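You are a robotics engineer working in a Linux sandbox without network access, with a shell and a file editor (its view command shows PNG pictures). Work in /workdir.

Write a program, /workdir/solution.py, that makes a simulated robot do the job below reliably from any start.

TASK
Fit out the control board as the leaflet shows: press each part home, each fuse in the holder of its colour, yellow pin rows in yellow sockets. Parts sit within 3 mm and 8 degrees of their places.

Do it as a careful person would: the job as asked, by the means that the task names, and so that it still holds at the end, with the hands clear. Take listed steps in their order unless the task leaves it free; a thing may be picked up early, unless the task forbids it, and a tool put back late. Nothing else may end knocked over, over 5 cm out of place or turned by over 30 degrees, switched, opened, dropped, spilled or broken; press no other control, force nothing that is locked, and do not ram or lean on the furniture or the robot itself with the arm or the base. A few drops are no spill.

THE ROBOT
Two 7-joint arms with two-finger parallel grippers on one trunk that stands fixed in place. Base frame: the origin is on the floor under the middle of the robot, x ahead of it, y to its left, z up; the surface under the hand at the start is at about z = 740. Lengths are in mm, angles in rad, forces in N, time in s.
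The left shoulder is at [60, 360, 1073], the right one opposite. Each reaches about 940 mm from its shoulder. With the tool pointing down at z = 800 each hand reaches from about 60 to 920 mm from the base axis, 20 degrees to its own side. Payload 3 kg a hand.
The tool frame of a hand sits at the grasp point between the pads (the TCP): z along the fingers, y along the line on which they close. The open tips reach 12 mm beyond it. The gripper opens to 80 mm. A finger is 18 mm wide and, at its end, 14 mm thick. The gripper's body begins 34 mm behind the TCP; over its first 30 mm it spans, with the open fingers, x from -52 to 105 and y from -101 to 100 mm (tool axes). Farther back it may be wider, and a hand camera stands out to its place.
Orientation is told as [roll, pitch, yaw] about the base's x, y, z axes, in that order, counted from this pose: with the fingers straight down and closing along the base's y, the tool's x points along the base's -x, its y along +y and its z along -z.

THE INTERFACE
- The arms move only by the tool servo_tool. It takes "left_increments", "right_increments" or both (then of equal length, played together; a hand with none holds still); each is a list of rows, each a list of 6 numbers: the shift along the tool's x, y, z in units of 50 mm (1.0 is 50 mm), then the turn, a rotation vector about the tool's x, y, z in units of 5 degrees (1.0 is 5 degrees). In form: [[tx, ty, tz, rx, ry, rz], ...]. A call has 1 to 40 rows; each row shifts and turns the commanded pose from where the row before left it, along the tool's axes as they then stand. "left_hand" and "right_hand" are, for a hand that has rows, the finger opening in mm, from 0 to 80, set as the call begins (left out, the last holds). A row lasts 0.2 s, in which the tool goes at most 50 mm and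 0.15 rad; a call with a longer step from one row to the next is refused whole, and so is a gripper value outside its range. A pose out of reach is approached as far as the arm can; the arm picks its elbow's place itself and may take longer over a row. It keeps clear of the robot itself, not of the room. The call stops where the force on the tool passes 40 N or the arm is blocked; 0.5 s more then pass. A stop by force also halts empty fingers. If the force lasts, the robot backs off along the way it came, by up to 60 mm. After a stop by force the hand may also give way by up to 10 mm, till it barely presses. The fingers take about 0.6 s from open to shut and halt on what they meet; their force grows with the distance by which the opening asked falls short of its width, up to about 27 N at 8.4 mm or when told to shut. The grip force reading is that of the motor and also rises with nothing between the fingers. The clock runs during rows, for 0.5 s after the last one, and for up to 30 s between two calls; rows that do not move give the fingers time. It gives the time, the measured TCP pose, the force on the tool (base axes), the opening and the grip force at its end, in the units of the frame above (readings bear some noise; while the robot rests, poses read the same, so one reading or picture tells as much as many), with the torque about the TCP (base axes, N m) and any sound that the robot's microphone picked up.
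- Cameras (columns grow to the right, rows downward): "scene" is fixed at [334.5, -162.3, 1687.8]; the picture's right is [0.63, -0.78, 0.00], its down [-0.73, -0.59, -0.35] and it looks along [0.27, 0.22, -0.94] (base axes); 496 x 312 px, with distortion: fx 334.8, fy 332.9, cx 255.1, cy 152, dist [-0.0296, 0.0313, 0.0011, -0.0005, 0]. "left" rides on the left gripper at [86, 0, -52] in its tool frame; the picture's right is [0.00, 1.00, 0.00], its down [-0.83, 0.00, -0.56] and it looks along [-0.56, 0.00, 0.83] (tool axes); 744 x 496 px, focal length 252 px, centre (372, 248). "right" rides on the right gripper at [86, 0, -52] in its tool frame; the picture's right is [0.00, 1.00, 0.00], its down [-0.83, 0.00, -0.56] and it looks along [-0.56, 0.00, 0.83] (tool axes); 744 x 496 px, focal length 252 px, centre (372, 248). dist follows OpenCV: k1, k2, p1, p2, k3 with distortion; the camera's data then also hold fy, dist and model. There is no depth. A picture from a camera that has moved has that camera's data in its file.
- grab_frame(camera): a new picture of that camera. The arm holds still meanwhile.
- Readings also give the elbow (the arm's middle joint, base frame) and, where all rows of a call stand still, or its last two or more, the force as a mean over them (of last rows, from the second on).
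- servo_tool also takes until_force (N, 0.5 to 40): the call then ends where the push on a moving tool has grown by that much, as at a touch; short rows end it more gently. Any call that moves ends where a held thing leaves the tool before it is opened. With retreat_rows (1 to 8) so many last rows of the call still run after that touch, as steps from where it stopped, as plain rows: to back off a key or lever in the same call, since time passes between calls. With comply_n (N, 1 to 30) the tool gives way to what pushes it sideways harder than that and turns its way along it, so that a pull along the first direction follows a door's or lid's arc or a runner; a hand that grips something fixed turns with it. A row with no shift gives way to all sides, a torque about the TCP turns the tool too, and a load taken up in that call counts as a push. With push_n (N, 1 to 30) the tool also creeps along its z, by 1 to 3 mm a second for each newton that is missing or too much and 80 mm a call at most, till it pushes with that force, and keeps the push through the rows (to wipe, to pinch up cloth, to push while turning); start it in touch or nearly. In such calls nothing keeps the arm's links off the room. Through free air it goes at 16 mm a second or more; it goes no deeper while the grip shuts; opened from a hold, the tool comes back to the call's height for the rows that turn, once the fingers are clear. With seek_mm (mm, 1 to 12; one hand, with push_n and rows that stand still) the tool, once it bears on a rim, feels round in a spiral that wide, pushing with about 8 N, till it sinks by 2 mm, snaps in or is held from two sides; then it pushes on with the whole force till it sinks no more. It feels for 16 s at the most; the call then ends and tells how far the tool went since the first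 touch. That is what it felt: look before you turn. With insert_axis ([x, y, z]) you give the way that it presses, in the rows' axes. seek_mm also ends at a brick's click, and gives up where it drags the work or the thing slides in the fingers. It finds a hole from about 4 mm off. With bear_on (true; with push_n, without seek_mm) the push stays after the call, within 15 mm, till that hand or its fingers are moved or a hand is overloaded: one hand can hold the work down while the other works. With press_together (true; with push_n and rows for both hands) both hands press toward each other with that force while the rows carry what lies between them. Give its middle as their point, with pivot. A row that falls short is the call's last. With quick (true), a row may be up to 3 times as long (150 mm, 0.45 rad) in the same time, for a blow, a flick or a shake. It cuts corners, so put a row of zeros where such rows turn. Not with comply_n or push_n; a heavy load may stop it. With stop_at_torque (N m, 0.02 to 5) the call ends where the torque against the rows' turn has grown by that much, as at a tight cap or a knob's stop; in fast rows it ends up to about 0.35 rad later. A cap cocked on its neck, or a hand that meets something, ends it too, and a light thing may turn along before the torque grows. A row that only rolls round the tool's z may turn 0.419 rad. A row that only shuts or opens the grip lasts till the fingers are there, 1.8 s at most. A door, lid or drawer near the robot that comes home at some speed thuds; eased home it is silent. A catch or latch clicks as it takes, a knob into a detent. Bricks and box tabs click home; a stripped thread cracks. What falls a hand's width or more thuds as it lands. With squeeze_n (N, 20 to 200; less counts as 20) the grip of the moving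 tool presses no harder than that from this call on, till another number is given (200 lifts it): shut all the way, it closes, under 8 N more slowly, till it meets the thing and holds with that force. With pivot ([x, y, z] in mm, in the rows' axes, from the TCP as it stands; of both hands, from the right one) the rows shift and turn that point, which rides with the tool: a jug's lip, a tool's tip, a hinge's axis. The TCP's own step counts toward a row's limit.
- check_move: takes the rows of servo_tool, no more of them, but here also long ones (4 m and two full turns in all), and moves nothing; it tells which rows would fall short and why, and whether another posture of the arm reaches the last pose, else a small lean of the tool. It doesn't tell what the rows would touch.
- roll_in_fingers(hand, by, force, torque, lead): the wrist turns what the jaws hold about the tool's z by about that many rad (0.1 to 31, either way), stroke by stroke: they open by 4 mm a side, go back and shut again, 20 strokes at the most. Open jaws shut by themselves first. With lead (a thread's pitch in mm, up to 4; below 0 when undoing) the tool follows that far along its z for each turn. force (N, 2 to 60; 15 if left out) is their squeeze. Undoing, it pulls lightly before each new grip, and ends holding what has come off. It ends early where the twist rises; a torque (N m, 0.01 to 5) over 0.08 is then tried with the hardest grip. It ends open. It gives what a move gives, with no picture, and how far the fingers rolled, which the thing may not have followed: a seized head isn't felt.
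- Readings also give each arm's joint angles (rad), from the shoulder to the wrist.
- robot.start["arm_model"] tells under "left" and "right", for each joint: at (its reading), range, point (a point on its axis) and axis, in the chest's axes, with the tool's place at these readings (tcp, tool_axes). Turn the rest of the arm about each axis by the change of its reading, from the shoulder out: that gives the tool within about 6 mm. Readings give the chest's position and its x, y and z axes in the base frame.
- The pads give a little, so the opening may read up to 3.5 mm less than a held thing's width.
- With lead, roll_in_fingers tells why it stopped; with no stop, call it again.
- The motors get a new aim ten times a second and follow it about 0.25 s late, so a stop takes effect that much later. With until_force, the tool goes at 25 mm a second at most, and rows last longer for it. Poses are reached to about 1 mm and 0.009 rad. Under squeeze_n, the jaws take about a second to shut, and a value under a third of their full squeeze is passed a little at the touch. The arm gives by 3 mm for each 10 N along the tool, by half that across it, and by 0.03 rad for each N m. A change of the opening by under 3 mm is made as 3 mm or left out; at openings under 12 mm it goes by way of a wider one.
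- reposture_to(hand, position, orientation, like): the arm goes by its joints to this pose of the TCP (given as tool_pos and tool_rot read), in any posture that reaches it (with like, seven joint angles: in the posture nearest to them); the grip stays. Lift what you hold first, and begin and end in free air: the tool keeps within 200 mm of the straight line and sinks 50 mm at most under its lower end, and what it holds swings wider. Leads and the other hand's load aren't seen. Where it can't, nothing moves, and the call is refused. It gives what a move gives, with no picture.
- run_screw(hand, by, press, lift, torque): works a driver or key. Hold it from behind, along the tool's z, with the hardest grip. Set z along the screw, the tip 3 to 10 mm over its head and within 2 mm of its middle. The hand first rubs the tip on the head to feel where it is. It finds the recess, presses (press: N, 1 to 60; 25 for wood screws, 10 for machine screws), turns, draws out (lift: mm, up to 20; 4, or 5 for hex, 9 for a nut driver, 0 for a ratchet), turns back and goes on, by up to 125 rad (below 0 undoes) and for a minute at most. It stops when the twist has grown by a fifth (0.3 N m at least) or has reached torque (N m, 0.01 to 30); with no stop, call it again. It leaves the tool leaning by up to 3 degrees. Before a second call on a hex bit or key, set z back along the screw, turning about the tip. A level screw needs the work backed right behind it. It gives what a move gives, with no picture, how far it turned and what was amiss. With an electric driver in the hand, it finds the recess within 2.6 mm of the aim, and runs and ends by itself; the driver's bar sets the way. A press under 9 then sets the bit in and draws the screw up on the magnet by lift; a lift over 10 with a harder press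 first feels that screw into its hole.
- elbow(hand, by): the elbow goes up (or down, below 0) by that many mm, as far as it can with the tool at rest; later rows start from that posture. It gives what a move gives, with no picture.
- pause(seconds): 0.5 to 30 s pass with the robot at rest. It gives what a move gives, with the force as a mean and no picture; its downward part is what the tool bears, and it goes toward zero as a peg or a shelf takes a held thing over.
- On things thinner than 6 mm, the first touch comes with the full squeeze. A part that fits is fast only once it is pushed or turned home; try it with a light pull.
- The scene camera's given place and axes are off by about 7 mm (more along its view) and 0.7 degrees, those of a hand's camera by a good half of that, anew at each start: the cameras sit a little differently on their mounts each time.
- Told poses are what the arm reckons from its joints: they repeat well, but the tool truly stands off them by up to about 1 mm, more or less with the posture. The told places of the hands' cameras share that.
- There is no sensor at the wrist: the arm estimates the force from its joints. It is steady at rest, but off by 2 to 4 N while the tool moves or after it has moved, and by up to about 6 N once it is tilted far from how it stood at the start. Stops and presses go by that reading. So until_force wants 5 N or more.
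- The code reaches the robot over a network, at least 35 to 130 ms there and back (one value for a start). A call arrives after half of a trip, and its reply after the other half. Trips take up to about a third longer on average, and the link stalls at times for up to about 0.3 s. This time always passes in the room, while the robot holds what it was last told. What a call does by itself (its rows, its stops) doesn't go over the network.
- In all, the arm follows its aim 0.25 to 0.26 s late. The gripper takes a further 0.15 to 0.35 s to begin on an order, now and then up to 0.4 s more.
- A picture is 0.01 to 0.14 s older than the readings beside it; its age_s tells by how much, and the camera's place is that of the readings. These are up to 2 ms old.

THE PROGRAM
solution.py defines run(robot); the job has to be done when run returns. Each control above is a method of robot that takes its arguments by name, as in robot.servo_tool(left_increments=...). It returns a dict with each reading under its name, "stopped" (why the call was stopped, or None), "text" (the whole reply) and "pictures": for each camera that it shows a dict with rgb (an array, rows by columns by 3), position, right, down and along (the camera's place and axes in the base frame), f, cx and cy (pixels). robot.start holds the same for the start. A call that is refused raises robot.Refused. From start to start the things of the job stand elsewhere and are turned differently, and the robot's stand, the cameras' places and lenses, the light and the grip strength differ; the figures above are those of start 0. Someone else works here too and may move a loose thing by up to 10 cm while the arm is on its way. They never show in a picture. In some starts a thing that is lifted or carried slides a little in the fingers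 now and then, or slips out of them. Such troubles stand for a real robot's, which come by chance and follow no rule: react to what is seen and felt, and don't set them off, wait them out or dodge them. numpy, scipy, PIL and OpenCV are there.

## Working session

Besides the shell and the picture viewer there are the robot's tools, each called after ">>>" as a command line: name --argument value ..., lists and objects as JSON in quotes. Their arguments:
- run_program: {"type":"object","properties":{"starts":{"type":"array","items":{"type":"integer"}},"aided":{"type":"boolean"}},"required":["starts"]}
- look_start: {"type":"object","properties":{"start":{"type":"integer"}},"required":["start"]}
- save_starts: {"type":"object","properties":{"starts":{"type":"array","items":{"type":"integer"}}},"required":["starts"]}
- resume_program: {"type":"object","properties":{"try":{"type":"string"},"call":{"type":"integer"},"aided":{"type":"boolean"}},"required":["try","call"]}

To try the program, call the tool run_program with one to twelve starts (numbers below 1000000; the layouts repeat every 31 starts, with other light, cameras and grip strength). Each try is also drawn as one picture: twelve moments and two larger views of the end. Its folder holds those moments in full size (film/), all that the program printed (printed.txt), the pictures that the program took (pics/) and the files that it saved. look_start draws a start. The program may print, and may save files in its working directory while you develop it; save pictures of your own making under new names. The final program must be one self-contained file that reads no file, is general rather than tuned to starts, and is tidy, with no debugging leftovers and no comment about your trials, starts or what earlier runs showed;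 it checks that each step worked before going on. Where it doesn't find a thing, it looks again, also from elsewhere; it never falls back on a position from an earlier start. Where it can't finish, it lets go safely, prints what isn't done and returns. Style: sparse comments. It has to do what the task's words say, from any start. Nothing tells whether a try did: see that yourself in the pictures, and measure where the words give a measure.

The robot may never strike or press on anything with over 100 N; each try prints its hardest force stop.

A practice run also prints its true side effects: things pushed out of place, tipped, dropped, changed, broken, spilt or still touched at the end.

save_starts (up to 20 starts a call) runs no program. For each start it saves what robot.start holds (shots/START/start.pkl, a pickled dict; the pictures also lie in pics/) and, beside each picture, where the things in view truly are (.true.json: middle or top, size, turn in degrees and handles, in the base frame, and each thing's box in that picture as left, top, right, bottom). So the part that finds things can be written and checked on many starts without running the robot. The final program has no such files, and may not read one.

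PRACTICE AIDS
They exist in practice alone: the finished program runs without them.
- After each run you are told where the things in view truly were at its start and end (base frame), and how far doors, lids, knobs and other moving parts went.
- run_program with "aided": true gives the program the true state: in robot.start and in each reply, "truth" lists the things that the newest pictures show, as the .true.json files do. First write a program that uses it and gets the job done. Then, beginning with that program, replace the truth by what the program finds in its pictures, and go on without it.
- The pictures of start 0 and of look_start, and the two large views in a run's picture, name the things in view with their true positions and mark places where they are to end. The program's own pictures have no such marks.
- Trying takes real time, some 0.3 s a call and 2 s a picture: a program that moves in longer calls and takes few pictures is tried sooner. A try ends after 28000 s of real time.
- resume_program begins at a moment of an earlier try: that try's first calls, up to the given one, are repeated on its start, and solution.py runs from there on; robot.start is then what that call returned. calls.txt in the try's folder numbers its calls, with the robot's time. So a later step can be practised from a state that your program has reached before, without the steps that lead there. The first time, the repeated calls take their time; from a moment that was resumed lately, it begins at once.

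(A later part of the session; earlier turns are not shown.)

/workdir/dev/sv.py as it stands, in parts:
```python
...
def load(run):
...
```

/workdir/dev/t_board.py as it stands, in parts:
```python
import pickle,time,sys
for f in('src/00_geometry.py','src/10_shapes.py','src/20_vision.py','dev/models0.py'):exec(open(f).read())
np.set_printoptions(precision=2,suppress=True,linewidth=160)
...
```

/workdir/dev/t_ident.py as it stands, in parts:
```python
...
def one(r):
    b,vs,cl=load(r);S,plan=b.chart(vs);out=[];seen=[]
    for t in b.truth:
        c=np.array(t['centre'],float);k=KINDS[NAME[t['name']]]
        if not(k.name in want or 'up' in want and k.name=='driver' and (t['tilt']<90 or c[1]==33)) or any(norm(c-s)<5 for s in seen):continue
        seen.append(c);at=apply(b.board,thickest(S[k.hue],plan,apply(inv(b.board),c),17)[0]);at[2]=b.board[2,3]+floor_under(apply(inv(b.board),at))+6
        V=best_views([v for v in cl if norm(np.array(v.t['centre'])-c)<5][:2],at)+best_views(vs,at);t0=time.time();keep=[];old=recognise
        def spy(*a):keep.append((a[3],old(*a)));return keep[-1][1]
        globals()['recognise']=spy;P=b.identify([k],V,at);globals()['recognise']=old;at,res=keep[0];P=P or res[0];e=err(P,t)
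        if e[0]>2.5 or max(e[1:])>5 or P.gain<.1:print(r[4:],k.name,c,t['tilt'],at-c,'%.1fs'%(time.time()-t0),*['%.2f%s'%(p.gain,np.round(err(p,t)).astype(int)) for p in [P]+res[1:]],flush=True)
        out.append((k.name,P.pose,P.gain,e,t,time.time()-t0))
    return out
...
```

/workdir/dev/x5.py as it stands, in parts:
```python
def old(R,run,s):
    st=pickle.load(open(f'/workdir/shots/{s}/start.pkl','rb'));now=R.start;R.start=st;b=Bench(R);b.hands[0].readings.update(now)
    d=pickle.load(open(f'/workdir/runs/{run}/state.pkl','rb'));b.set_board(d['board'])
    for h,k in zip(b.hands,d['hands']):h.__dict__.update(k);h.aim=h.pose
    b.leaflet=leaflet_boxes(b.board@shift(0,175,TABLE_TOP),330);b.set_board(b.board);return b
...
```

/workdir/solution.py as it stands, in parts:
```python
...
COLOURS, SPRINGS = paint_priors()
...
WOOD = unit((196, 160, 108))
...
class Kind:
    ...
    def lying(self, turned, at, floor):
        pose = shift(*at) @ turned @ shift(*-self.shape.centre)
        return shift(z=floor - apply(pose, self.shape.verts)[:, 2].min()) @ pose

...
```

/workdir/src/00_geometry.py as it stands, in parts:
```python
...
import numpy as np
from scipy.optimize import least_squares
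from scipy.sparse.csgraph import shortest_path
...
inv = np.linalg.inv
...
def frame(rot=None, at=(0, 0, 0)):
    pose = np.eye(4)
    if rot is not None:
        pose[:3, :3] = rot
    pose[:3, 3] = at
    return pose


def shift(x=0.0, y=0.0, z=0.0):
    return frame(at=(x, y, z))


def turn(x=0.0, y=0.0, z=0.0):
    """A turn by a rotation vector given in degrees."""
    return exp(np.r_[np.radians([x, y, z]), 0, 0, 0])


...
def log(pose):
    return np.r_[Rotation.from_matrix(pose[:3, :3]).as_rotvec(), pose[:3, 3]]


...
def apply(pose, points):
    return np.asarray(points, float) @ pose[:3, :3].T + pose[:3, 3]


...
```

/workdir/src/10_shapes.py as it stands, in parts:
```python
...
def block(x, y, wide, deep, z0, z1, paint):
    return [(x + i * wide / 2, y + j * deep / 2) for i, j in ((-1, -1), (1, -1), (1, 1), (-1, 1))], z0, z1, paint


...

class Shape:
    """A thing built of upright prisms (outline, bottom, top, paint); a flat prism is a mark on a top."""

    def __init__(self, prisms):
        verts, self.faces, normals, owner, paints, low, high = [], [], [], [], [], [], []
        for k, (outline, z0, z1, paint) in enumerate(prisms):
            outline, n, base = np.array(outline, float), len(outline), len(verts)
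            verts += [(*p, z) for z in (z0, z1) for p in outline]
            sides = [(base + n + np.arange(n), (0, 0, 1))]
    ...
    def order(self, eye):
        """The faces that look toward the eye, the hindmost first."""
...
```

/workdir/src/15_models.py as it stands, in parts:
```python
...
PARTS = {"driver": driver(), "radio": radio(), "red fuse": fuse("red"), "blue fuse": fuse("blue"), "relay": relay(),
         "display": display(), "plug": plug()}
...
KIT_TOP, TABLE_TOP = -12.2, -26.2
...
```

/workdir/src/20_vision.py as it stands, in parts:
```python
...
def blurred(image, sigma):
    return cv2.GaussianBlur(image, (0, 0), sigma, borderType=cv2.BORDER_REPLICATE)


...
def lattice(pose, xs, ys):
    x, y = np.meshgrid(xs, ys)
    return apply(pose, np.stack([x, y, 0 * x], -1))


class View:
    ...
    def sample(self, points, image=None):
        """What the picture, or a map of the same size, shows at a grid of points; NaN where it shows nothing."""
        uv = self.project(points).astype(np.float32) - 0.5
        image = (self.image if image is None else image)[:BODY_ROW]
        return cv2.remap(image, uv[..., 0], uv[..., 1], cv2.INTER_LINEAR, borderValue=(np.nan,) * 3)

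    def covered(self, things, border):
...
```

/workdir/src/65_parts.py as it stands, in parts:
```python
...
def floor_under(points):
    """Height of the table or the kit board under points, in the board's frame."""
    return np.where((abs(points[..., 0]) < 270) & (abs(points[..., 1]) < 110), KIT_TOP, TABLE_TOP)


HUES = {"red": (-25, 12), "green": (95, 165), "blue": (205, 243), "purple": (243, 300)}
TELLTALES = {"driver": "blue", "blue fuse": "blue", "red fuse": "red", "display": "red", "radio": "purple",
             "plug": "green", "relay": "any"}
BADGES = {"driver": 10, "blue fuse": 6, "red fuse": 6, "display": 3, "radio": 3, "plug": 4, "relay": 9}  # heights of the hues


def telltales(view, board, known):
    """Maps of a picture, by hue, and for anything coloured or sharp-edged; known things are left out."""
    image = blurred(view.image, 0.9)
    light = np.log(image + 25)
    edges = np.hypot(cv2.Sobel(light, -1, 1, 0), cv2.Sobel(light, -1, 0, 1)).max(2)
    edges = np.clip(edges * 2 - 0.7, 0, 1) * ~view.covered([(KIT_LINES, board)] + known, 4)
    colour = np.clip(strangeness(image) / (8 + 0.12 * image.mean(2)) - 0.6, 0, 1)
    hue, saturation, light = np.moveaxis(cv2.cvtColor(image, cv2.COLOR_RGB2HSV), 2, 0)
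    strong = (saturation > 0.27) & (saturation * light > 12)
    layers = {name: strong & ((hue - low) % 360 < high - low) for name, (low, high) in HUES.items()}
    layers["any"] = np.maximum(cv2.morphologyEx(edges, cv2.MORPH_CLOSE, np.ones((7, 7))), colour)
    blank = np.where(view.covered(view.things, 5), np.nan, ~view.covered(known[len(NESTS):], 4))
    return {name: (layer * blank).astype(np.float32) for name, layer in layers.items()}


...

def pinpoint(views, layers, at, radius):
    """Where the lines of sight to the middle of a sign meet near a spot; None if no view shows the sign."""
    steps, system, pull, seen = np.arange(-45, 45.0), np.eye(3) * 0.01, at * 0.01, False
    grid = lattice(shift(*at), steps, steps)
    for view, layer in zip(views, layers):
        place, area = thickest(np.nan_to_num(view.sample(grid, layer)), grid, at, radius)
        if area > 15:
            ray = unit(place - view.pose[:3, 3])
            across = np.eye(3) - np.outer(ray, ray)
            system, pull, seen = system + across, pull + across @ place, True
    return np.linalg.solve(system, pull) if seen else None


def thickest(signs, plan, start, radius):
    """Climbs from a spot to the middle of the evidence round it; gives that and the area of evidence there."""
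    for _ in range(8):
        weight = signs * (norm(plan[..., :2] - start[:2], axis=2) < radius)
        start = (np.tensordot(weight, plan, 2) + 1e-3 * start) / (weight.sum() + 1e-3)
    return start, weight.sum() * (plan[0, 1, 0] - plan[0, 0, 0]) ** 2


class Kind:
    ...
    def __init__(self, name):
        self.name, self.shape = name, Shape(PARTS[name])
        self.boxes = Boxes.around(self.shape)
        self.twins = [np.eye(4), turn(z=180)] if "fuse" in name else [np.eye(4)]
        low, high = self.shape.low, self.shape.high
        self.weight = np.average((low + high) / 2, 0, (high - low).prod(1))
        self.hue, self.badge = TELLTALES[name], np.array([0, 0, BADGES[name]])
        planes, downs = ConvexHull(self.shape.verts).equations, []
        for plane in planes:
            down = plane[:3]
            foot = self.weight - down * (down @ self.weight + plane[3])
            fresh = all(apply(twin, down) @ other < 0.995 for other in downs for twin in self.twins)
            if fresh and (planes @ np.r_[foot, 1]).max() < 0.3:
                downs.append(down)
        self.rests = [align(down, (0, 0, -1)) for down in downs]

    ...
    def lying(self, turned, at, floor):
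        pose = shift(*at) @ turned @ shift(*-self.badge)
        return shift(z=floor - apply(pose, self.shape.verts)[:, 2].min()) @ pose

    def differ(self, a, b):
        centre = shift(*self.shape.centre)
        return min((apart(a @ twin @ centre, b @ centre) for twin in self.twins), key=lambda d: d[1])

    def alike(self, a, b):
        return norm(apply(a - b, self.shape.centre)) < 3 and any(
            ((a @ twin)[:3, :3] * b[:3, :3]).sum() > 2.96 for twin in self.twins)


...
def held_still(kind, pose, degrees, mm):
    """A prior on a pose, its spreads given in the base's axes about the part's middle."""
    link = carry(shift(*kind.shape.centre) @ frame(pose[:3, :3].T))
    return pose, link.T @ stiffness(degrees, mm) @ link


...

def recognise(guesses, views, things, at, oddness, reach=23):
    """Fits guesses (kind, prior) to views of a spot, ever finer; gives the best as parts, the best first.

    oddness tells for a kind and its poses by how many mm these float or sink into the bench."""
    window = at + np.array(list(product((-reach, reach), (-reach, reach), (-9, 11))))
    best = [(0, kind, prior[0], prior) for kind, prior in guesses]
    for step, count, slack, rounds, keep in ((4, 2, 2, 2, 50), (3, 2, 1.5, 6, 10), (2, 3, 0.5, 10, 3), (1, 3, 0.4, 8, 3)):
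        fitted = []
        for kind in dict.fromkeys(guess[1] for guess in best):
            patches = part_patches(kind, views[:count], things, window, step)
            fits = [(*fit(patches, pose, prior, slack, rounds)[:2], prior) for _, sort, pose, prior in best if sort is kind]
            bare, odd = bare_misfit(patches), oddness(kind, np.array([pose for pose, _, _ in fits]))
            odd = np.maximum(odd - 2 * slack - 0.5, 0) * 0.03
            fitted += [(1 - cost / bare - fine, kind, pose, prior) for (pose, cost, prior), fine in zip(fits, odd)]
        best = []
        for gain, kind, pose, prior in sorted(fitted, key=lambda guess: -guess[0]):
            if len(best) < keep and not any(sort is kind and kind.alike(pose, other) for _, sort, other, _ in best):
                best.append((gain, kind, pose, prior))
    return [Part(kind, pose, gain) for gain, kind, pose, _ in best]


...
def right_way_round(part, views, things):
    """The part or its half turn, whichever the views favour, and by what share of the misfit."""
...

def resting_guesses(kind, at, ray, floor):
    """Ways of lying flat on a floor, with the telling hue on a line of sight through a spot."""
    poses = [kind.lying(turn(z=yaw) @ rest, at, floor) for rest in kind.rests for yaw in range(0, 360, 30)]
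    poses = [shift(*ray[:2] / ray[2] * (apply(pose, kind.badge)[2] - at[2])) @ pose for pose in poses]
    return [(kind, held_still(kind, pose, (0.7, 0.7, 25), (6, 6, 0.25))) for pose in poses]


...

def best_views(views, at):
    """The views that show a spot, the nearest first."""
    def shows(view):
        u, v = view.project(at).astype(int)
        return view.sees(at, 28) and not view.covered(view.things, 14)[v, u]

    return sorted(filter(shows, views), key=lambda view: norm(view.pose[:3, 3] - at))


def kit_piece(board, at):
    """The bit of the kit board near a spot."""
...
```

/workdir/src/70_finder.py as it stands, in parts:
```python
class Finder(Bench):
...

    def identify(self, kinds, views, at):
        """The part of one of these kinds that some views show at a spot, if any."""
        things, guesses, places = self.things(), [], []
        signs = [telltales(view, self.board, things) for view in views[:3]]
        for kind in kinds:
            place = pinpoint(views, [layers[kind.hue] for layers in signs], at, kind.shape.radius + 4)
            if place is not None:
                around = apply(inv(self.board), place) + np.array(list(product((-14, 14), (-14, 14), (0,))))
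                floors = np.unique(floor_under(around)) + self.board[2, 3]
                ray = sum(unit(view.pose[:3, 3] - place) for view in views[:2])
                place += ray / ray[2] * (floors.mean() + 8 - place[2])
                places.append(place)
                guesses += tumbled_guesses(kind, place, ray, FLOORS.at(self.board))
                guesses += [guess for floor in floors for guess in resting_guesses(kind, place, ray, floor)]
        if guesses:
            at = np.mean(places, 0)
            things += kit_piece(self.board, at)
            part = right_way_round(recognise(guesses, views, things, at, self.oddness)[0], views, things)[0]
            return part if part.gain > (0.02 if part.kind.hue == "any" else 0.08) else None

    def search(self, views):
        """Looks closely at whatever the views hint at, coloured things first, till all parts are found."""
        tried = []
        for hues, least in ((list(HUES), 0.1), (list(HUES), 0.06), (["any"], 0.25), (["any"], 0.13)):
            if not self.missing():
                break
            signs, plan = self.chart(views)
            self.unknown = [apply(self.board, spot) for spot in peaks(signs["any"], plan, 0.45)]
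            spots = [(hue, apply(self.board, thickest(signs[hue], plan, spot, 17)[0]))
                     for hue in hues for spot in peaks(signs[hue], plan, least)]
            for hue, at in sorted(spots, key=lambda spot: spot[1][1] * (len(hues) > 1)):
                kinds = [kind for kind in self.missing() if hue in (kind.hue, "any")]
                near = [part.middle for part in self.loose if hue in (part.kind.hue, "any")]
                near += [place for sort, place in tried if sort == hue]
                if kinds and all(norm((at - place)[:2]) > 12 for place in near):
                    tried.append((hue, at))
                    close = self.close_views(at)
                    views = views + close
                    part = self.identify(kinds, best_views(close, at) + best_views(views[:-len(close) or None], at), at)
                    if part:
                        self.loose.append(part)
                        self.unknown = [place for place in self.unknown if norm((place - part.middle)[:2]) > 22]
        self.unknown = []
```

```bash
cd /workdir && export OMP_NUM_THREADS=1 && python3 - <<'EOF'
p='src/65_parts.py';t=open(p).read()
a=t.index('def pinpoint');b=t.index('def thickest');t=t[:a]+t[b:]
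a=t.index('def resting_guesses');b=t.index('def best_views')
t=t[:a]+'''def all_turns(count):
    """Orientations spread evenly."""
    k = np.arange(count) + 0.5
    near, far = np.sqrt(k / count), np.sqrt(1 - k / count)
    a, b = 2 * np.pi * k / np.sqrt(2), 2 * np.pi * k / 1.533751168755204
    turns = Rotation.from_quat(np.c_[near * np.sin(a), near * np.cos(a), far * np.sin(b), far * np.cos(b)])
    return np.array([frame(rot) for rot in turns.as_matrix()])


def grain(dx, dy):
    """Edges as two channels that do not tell light-to-dark from dark-to-light; strong ones count alike."""
    return np.stack([dx * dx - dy * dy, 2 * dx * dy], -1) / (dx * dx + dy * dy + 1)[..., None]


def flat_signs(view, kind, grid, wooden, things):
    """For a view laid flat: how well each spot suits a part's own hue, brass and greys, and its edges."""
    image = blurred(view.image, 0.9)
    image[view.covered(things, 1)] = np.nan
    flat = view.sample(grid, image)
    seen = cv2.erode(np.isfinite(flat[..., 0]).astype(np.float32), np.ones((3, 3)))
    flat = np.nan_to_num(flat) + 1
    hues, warmth = hues_of(flat), (flat @ WARM) / (flat @ GREY + 25) / (WOOD @ WARM)
    coloured = np.any(list(hues.values()), 0)
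    light = np.log(flat + 20) * 2.2
    edges = grain(cv2.Sobel(light, -1, 1, 0), cv2.Sobel(light, -1, 0, 1)).mean(2)
    own = 1.6 * hues.get(kind.hue, coloured) - 0.6
    brass = (1 - wooden) * (np.clip(warmth * 2 - 0.6, 0, 1) - 0.3) - 0.5 * coloured
    greys = wooden * (np.clip(1.6 - warmth * 2, 0, 1) - 0.6) - 0.7 * coloured
    return (np.dstack([own, brass, greys, 3 * blurred(edges, 1)]) * seen[..., None]).astype(np.float32)


def flat_models(kind, poses, eye, at, half):
    """What flat_signs would like to see of a part at each of many poses, 1 mm to the pixel."""
    shape, size = kind.outline, 2 * half + 1
    sheets = np.zeros((len(poses), size, size), np.uint8)
    rays = poses[:, None, :3, 3] + shape.verts @ poses[:, :3, :3].transpose(0, 2, 1) - eye
    corners = (eye + rays * (at[2] - eye[2]) / rays[..., 2:] - at)[..., :2] + half
    tints, labels = np.unique(shape.tints, return_inverse=True)
    for sheet, uv, seen in zip(sheets, np.round(corners * 16).astype(np.int32), inv(poses)[:, :3] @ np.r_[eye, 1]):
        for k in shape.order(seen):
            cv2.fillConvexPoly(sheet, uv[shape.faces[k]], int(labels[k]) + 1, cv2.LINE_8, 4)
    sheets = sheets.reshape(-1, size)
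    paints = COLOURS[tints // 6].astype(np.float32)
    own = np.any(list(hues_of(paints[None]).values()), 0)[0]
    brass = ~own & (paints @ WARM > 30)
    sorts = np.r_[np.zeros((1, 3)), np.c_[own, brass, ~own & ~brass]].astype(np.float32)
    shades = blurred(np.r_[np.zeros((1, 4)), np.c_[sorts[1:, 0] + 1, paints.mean(1) / 100, np.cos(tints), np.sin(tints)]].astype(np.float32)[sheets], 0.6)
    edges = grain(*(cv2.Sobel(shades, -1, *order) for order in ((1, 0), (0, 1)))).mean(2)
    return np.dstack([sorts[sheets], edges]).reshape(len(poses), -1)


def shortlist(kind, views, things, board, at, reach=14, keep=20):
    """The poses near a spot, lying flat or leaning, that correlate best with two views; each with a prior."""
    spot, half = apply(inv(board), at), int(kind.shape.radius * 1.15) + 2
    floors = np.unique(floor_under(spot + np.array(list(product((-20, 20), (-20, 20), (0,)))))) + board[2, 3]
    at = np.r_[at[:2], floors.mean() + 8]
    flat = [kind.lying(turn(z=yaw) @ rest, at, floor) for floor in floors for rest in kind.rests for yaw in range(0, 360, 10)]
    leaning = all_turns(1000)
    leaning = [kind.lying(turned, at, min(floors[0] + 2, at[2] - 4)) for turned in leaning]
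    poses, steps, score = np.array(flat + leaning), np.arange(-half - reach, half + reach + 1.0), 0
    grid = lattice(shift(*at), steps, steps)
    for view in views[:2]:
        eye = view.pose[:3, 3]
        under = apply(inv(board), eye + (grid - eye) * (board[2, 3] + KIT_TOP - eye[2]) / (at[2] - eye[2]))
        signs = flat_signs(view, kind, grid, floor_under(under) > TABLE_TOP, things + view.things)
        windows = np.lib.stride_tricks.sliding_window_view(signs, (2 * half + 1, 2 * half + 1, 5))
        match = (flat_models(kind, poses, eye, at, half) @ windows.reshape((2 * reach + 1) ** 2, -1).T)
        match = match.reshape(len(poses), 2 * reach + 1, -1)
        match[len(flat):] = 0.97 * maximum_filter(match[len(flat):], (1, 3, 3))
        score = score + match
    score, guesses = score.reshape(len(poses), -1), []
    for k in np.argsort(-score.max(1))[:300]:
        pose = shift(*np.array(divmod(score[k].argmax(), 2 * reach + 1))[::-1] - reach) @ poses[k]
        lies, same = k < len(flat), [prior[0] for lay, prior in guesses if lay == (k < len(flat))]
        if len(same) < keep // 2 and not any(kind.alike(pose, other, 22) for other in same):
            guesses.append((lies, held_still(kind, pose, *(((0.7, 0.7, 15), (4, 4, 0.25)) if lies else (15, 4)))))
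    return [(kind, prior) for _, prior in guesses]


'''+t[b:]
t=t.replace('''    hue, saturation, light = np.moveaxis(cv2.cvtColor(image, cv2.COLOR_RGB2HSV), 2, 0)
    strong = (saturation > 0.27) & (saturation * light > 12)
    layers = {name: strong & ((hue - low) % 360 < high - low) for name, (low, high) in HUES.items()}
''','''    layers = hues_of(image)
''').replace('''def telltales''','''def hues_of(image):
    hue, saturation, light = np.moveaxis(cv2.cvtColor(image, cv2.COLOR_RGB2HSV), 2, 0)
    strong = (saturation > 0.27) & (saturation * light > 12)
    return {name: strong & ((hue - low) % 360 < high - low) for name, (low, high) in HUES.items()}


def telltales''')
t=t.replace("self.hue, self.badge = TELLTALES[name], np.array([0, 0, BADGES[name]])","self.hue, self.outline = TELLTALES[name], Shape(merged(PARTS[name]))").replace("shift(*-self.badge)","shift(*-self.shape.centre)")
t=t.replace('''BADGES = {"driver": 10, "blue fuse": 6, "red fuse": 6, "display": 3, "radio": 3, "plug": 4, "relay": 9}  # heights of the hues
''','')
t=t.replace("def alike(self, a, b):","def alike(self, a, b, degrees=10):").replace(".sum() > 2.96 for",".sum() > 1 + 2 * np.cos(np.radians(degrees)) for").replace("self.shape.centre)) < 3 and","self.shape.centre)) < degrees / 3 and")
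t=t.replace("((4, 2, 2, 2, 50), (3, 2, 1.5, 6, 10), (2, 3, 0.5, 10, 3), (1, 3, 0.4, 8, 3))","((2, 2, 0.7, 10, 5), (1, 3, 0.4, 10, 3))")
open(p,'w').write(t)
p='src/10_shapes.py';t=open(p).read()
t=t.replace('''class Shape:''','''def merged(prisms):
    """The same prisms, with rows of pins or fins as one block."""
    rows = {}
    for outline, z0, z1, paint in prisms:
        xs = np.array(outline)[:, 0]
        rows.setdefault((xs.min(), xs.max(), z0, z1, paint), []).append(outline)
    spans = {key: np.concatenate(row)[:, 1] for key, row in rows.items()}
    return [(row[0], *key[2:]) if len(row) == 1 else
            block(np.mean(key[:2]), (spans[key].min() + spans[key].max()) / 2, key[1] - key[0], np.ptp(spans[key]), *key[2:])
            for key, row in rows.items()]


class Shape:''');open(p,'w').write(t)
p='src/00_geometry.py';t=open(p).read()
t=t.replace("from scipy.optimize","from scipy.ndimage import maximum_filter\nfrom scipy.optimize");open(p,'w').write(t)
p='src/70_finder.py';t=open(p).read()
a=t.index('    def identify');b=t.index('    def search')
t=t[:a]+'''    def identify(self, kinds, views, at):
        """The part of one of these kinds that some views show at a spot, if any."""
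        things = self.things()
        guesses = [guess for kind in kinds for guess in shortlist(kind, views, things, self.board, at)]
        things += kit_piece(self.board, at)
        part = right_way_round(recognise(guesses, views, things, self.oddness)[0], views, things)[0]
        return part if part.gain > (0.02 if part.kind.hue == "any" else 0.08) else None

'''+t[b:]
open(p,'w').write(t)
p='src/65_parts.py';t=open(p).read()
t=t.replace("def recognise(guesses, views, things, at, oddness, reach=23):","def recognise(guesses, views, things, oddness):")
t=t.replace('''    window = at + np.array(list(product((-reach, reach), (-reach, reach), (-9, 11))))
''','').replace('''        fitted = []
        for kind in dict''','''        fitted, window = [], np.concatenate([apply(pose, kind.outline.verts) for _, kind, pose, _ in best])
        for kind in dict''').replace("things, window, step)\n            fits","things, window, step, 5)\n            fits")
open(p,'w').write(t)
p='dev/t_ident.py';t=open(p).read()
t=t.replace("keep.append((a[3],old(*a)))","keep.append((a[0],old(*a)))").replace("at,res=keep[0];","G,res=keep[0];TP=[x[1] for x in TR[RUNS.index(r)] if x[4]['centre']==t['centre']][0];near=min((k.differ(p[0],TP)[1]/4+k.differ(p[0],TP)[0],j) for j,(_,p) in enumerate(G))[1];").replace("at-c,'%.1fs'","'#%d'%near,np.round(k.differ(G[near][1][0],TP)),'%.1fs'").replace("def one","TR=pickle.load(open('dev/true.pkl','rb'))\ndef one")
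open(p,'w').write(t)
EOF
sed -i "s/read().split('TR=pickle.load(open('dev\/true.pkl','rb'))$//" dev/t_ident.py; head -3 dev/t_ident.py
```

```text
exec(open('/workdir/dev/t_search.py').
def one')[0])
want=sys.argv[1].split(',') if sys.argv[1:] else list(KINDS)
```

```bash
cd /workdir; ls; wc -l src/*.py dev/*.py; cat dev/t_ident.py; echo ------; cat dev/t_search.py; echo -----; cat dev/sv.py; echo ----; cat dev/common.py; echo ----; cat dev/rec.py
```

```text
build.sh
crop.py
dev
lst.py
mont.py
ortho.py
pics
runs
shots
solution.py
src
start0
v
    99 src/00_geometry.py
    92 src/10_shapes.py
   107 src/15_models.py
   281 src/20_vision.py
    93 src/30_boxes.py
    65 src/40_arms.py
    93 src/45_hands.py
   120 src/50_cell.py
    98 src/55_calibrate.py
   119 src/60_bench.py
   103 src/62_grasps.py
   295 src/65_parts.py
    72 src/70_finder.py
    42 dev/base.py
    52 dev/common.py
    17 dev/e1.py
    21 dev/e2.py
    19 dev/e3.py
    20 dev/e4.py
    22 dev/e5.py
    18 dev/mk_true.py
    49 dev/models0.py
    15 dev/o1.py
    32 dev/opt_board.py
    54 dev/rec.py
    37 dev/sfm.py
    18 dev/sv.py
    10 dev/t1.py
    22 dev/t_board.py
    38 dev/t_cal.py
    32 dev/t_cal2.py
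    13 dev/t_cal3.py
     7 dev/t_cam.py
     5 dev/t_ev.py
    18 dev/t_find.py
    14 dev/t_grasp.py
    20 dev/t_ident.py
    14 dev/t_ik.py
    16 dev/t_nest.py
    26 dev/t_nest2.py
    26 dev/t_parts.py
    21 dev/t_rec.py
    17 dev/t_search.py
    14 dev/t_show.py
    14 dev/t_show2.py
    29 dev/t_tune.py
    32 dev/x1.py
    16 dev/x2.py
    24 dev/x3.py
    12 dev/x4.py
    41 dev/x5.py
  2534 total
exec(open('/workdir/dev/t_search.py').
def one')[0])
want=sys.argv[1].split(',') if sys.argv[1:] else list(KINDS)
TR=pickle.load(open('dev/true.pkl','rb'))
def one(r):
    b,vs,cl=load(r);S,plan=b.chart(vs);out=[];seen=[]
    for t in b.truth:
        c=np.array(t['centre'],float);k=KINDS[NAME[t['name']]]
        if not(k.name in want or 'up' in want and k.name=='driver' and (t['tilt']<90 or c[1]==33)) or any(norm(c-s)<5 for s in seen):continue
        seen.append(c);at=apply(b.board,thickest(S[k.hue],plan,apply(inv(b.board),c),17)[0]);at[2]=b.board[2,3]+floor_under(apply(inv(b.board),at))+6
        V=best_views([v for v in cl if norm(np.array(v.t['centre'])-c)<5][:2],at)+best_views(vs,at);t0=time.time();keep=[];old=recognise
        def spy(*a):keep.append((a[0],old(*a)));return keep[-1][1]
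        globals()['recognise']=spy;P=b.identify([k],V,at);globals()['recognise']=old;G,res=keep[0];TP=[x[1] for x in TR[RUNS.index(r)] if x[4]['centre']==t['centre']][0];near=min((k.differ(p[0],TP)[1]/4+k.differ(p[0],TP)[0],j) for j,(_,p) in enumerate(G))[1];P=P or res[0];e=err(P,t)
        if e[0]>2.5 or max(e[1:])>5 or P.gain<.1:print(r[4:],k.name,c,t['tilt'],'#%d'%near,np.round(k.differ(G[near][1][0],TP)),'%.1fs'%(time.time()-t0),*['%.2f%s'%(p.gain,np.round(err(p,t)).astype(int)) for p in [P]+res[1:]],flush=True)
        out.append((k.name,P.pose,P.gain,e,t,time.time()-t0))
    return out
if __name__=='__main__':
    with Pool(2) as p:res=p.map(one,RUNS,1)
    if not sys.argv[1:]:pickle.dump([[o[:5] for o in r] for r in res],open('dev/poses.pkl','wb'))
    for n in set(want)&set(KINDS):print(n,np.percentile([o[2] for r in res for o in r if o[0]==n],[0,25,50,100]),np.median([(*o[3],o[5]) for r in res for o in r if o[0]==n],0))
------
exec(open('/workdir/dev/sv.py').read())
def err(P,t):
    M=P.pose;tilt=np.degrees(np.arccos(M[2,2]));yaw=np.degrees(np.arctan2(M[1,0],M[0,0]));m=180 if 'fuse' in P.kind.name else 360
    return norm(P.middle-t['centre']),abs(tilt-t['tilt']),abs((yaw-t['yaw']+m/2)%m-m/2)*(abs(M[2,0])<.9)
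def one(r):
    b,vs,cl=load(r);log_=[];t0=time.time()
    def close(at):
        log_.append(at);return [v for v in cl if norm(np.array(v.t['centre'])-at)<25][:2]
    b.close_views=close;b.search(vs);s=f'{r} looks {len(log_)} missing {[k.name for k in b.missing()]} {time.time()-t0:.0f}s';out=[]
    for P in b.loose:
        t=min((t for t in b.truth if NAME[t['name']]==P.kind.name),key=lambda t:norm(P.middle-t['centre']));e=err(P,t);out.append((P.kind.name,P.pose,P.gain,e,t))
        if e[0]>2.2 or max(e[1:])>4:s+=f"\n   {P.kind.name} {t['centre']} tilt {t['tilt']} gain {P.gain:.2f} err {np.array(e)} {P.middle-t['centre']}"
    print(s,flush=True);return out
if __name__=='__main__':
    with Pool(2) as p:res=p.map(one,RUNS,1)
    pickle.dump(res,open('dev/poses.pkl','wb'))
    for n in KINDS:print(n,np.percentile([o[2] for r in res for o in r if o[0]==n],[0,25,50,100]),np.median([o[3] for r in res for o in r if o[0]==n],0))
-----
exec(open('/workdir/dev/common.py').read())
RUNS=['013_start2']+[f'014_start{s}' for s in(3,6,7,10,14,17)]
def unpack(p):
    v=View((p['im']*p['gain']).astype('f4'),p['pose'],p['f'],(372,248),p['blur']);v.tool,v.width=p['tool'],p['width'];v.things=[(s,v.tool@l) for s,l in fingers(v.width)];v.t=p.get('t');v.hand=p['hand'];return v
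def load(run):
    d=pickle.load(open(f'/workdir/runs/{run}/log.pkl','rb'));s=run.split('start')[1]
    class R:start=pickle.load(open(f'/workdir/shots/{s}/start.pkl','rb'))
    b=globals().get('Job',globals().get('Finder',Bench))(R);b.set_board(d['board']);b.truth=[t for t in d['truth'] if t['name'] in NAME];b.all=d['truth']
    for h in HANDS:
        ps=[p for p in d['sweep'] if p['hand']==h];g=white_balance(unpack(dict(ps[1],gain=1)),b.board)
        for p in d['sweep']+d['close']:
            if p['hand']==h:p['gain']=g
    return b,[unpack(p) for p in d['sweep']],[unpack(p) for p in d['close']]
def mosaic(vs,pts):
    t=w=0
    for v in vs:
        im=v.image.copy();im[v.covered(v.things,4)]=np.nan;f=v.sample(pts,im);k=(200/norm(pts-v.pose[:3,3],axis=2,keepdims=True))**12*np.isfinite(f);t=t+np.nan_to_num(f)*k;w=w+k
    return np.clip(t/(w+1e-12),0,255).astype('u1')[...,::-1]
----
import pickle,time,sys,glob,os,re
from multiprocessing import Pool
for _f in sorted(glob.glob('/workdir/src/*.py')):exec(compile(open(_f).read(),_f,'exec'))
np.set_printoptions(precision=2,suppress=True,linewidth=170)
def dg(v):return np.r_[np.degrees(v[:3]),v[3:6]]
def show(ps,pose,sc=3):
    out=[]
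    for p in ps:
        if p.empty:continue
        p.compare(pose)
        if p.area<3:continue
        im=p.image;m=p.miss.reshape(im.shape)
        out.append(cv2.resize(np.clip(np.vstack([im,im-m,128+2*m]),0,255).astype('u1')[...,::-1],None,fx=sc,fy=sc,interpolation=cv2.INTER_CUBIC))
    return hcat(out)
def hcat(out):
    h=max(o.shape[0] for o in out)
    return np.hstack([np.pad(o,((0,h-len(o)),(0,2),(0,0))) for o in out])
def vcat(out):
    h=max(o.shape[1] for o in out)
    return np.vstack([np.pad(o,((0,2),(0,h-o.shape[1]),(0,0))) for o in out])
NAME={'stepper driver':'driver','radio module':'radio','display module':'display','red blade fuse':'red fuse','blue blade fuse':'blue fuse','heater relay':'relay','terminal plug':'plug'}
MODELS='/workdir/src/15_models.py'
def literals(text,a,b):
    i,j=text.index(a),text.index(b)
    return [m for m in re.finditer(r'(?<![\w.])\d+\.\d+',text) if i<=m.start()<j and m.group() not in('2.54','6.35','8.89','16.51')]
def tune(a,b,cost,refit,rounds=5,h=.3,skip=()):
    """tunes the float literals of the models file between the texts a and b"""
    global _one
    text=open(MODELS).read();ms=[m for k,m in enumerate(literals(text,a,b)) if k not in skip];x=np.array([float(m.group()) for m in ms]);x0=x.copy()
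    def made(x):
        t=text
        for m,v in list(zip(ms,x))[::-1]:t=t[:m.start()]+(repr(round(float(v),2)) if v>=0 else '(%r)'%round(float(v),2))+t[m.end():]
        return t
    def _one(k):
        c=[]
        for e in(-h,h):
            y=x.copy();y[k]+=e;exec(made(y),globals());c.append(cost())
        cur=c[0]+c[1]-2*c0
        return np.clip((c[0]-c[1])/2/cur*h,-.6,.6) if cur>0 else .4*np.sign(c[0]-c[1])*(abs(c[0]-c[1])>1e-3*c0)
    for it in range(rounds):
        exec(made(x),globals());refit();c0=cost();print(round(c0),end=' ',flush=True)
        with Pool(2) as pool:x=x+.7*np.array(pool.map(_one,range(len(x))))
    exec(made(x),globals());refit();open(MODELS,'w').write(made(x));print(round(cost()),[(a,round(float(b),2)) for a,b in zip(x0.tolist(),x) if abs(a-b)>.08])
exec(open('/workdir/dev/rec.py').read())
import json
def ck(run,name):
    class R:start={}
    return restore(R,f'/workdir/runs/{run}/{name}.pkl')
def shot(run,n,b,width):
    f=glob.glob(f'/workdir/runs/{run}/pics/{n:03d}_*.png')[0];d=json.load(open(f[:-3]+'json'));h=b.hands['right' in f]
    d['rgb']=cv2.imread(f)[...,::-1];h.readings[h.name+'_gripper_width']=width
    return h.look(d)
----


import pickle, time, os, sys
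np.set_printoptions(precision=2, suppress=True, linewidth=170, legacy='1.25')
NAME={'stepper driver':'driver','radio module':'radio','display module':'display','red blade fuse':'red fuse','blue blade fuse':'blue fuse','heater relay':'relay','terminal plug':'plug'}
def dg(v):return np.r_[np.degrees(v[:3]),v[3:6]]


class Recorder:
    def __init__(s, robot):
        s.r = robot; s.start = robot.start; s.Refused = robot.Refused; s.n = 0; s.truth = robot.start.get('truth'); s.last = robot.start

    def __getattr__(s, name):
        if name.startswith('__'): raise AttributeError(name)
        def f(**k):
            s.n += 1
            r = getattr(s.r, name)(**k)
            s.truth = r.get('truth') or s.truth; s.last = r
            return r
        return f


def checkpoint(b, name):
    class P(pickle.Pickler):
        def persistent_id(s, o):
            if isinstance(o, Recorder): return 'R'
            if isinstance(o, Kind): return 'K' + o.name
            if isinstance(o, type) and globals().get(o.__name__) is o and o.__module__ == Kind.__module__: return 'G' + o.__name__
    with open(name + '.pkl', 'wb') as f: P(f, 2).dump([(type(o), o.__dict__) for o in [b]][0] if 0 else b)


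def restore(R, path):
    class U(pickle.Unpickler):
        def persistent_load(s, i): return R if i == 'R' else KINDS[i[1:]] if i[0] == 'K' else globals()[i[1:]]
    b = U(open(path, 'rb')).load()
    b.hands[0].readings.update(R.start)
    return b


def picture(views, things, name, at, size=70, sc=4):
    out = []
    for v in views:
        u = v.project(at).astype(int); lo = u - size
        im = np.pad(v.image, ((300, 300), (300, 300), (0, 0)))[lo[1] + 300:lo[1] + 300 + 2 * size, lo[0] + 300:lo[0] + 300 + 2 * size]
        if im.shape[:2] != (2 * size,) * 2: continue
        im = cv2.resize(np.clip(255 * (np.maximum(im, 0) / 255) ** .8, 0, 255).astype('u1')[..., ::-1], None, fx=sc, fy=sc, interpolation=cv2.INTER_CUBIC)
        for shape, pose in things:
            uv = (v.project(apply(pose, shape.verts)) - lo) * sc - .5; eye = apply(inv(pose), v.pose[:3, 3])
            lab = np.zeros(im.shape[:2], np.uint16)
            for k in shape.order(eye): cv2.fillConvexPoly(lab, uv[shape.faces[k]].round().astype('i4'), int(k) + 1)
            e = np.zeros(lab.shape, bool); e[1:] |= lab[1:] != lab[:-1]; e[:, 1:] |= lab[:, 1:] != lab[:, :-1]
            im[e] = im[e] * .45 + np.array([140, 0, 140])
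        out.append(im)
    if out: cv2.imwrite(name + '.png', np.hstack(out))
```

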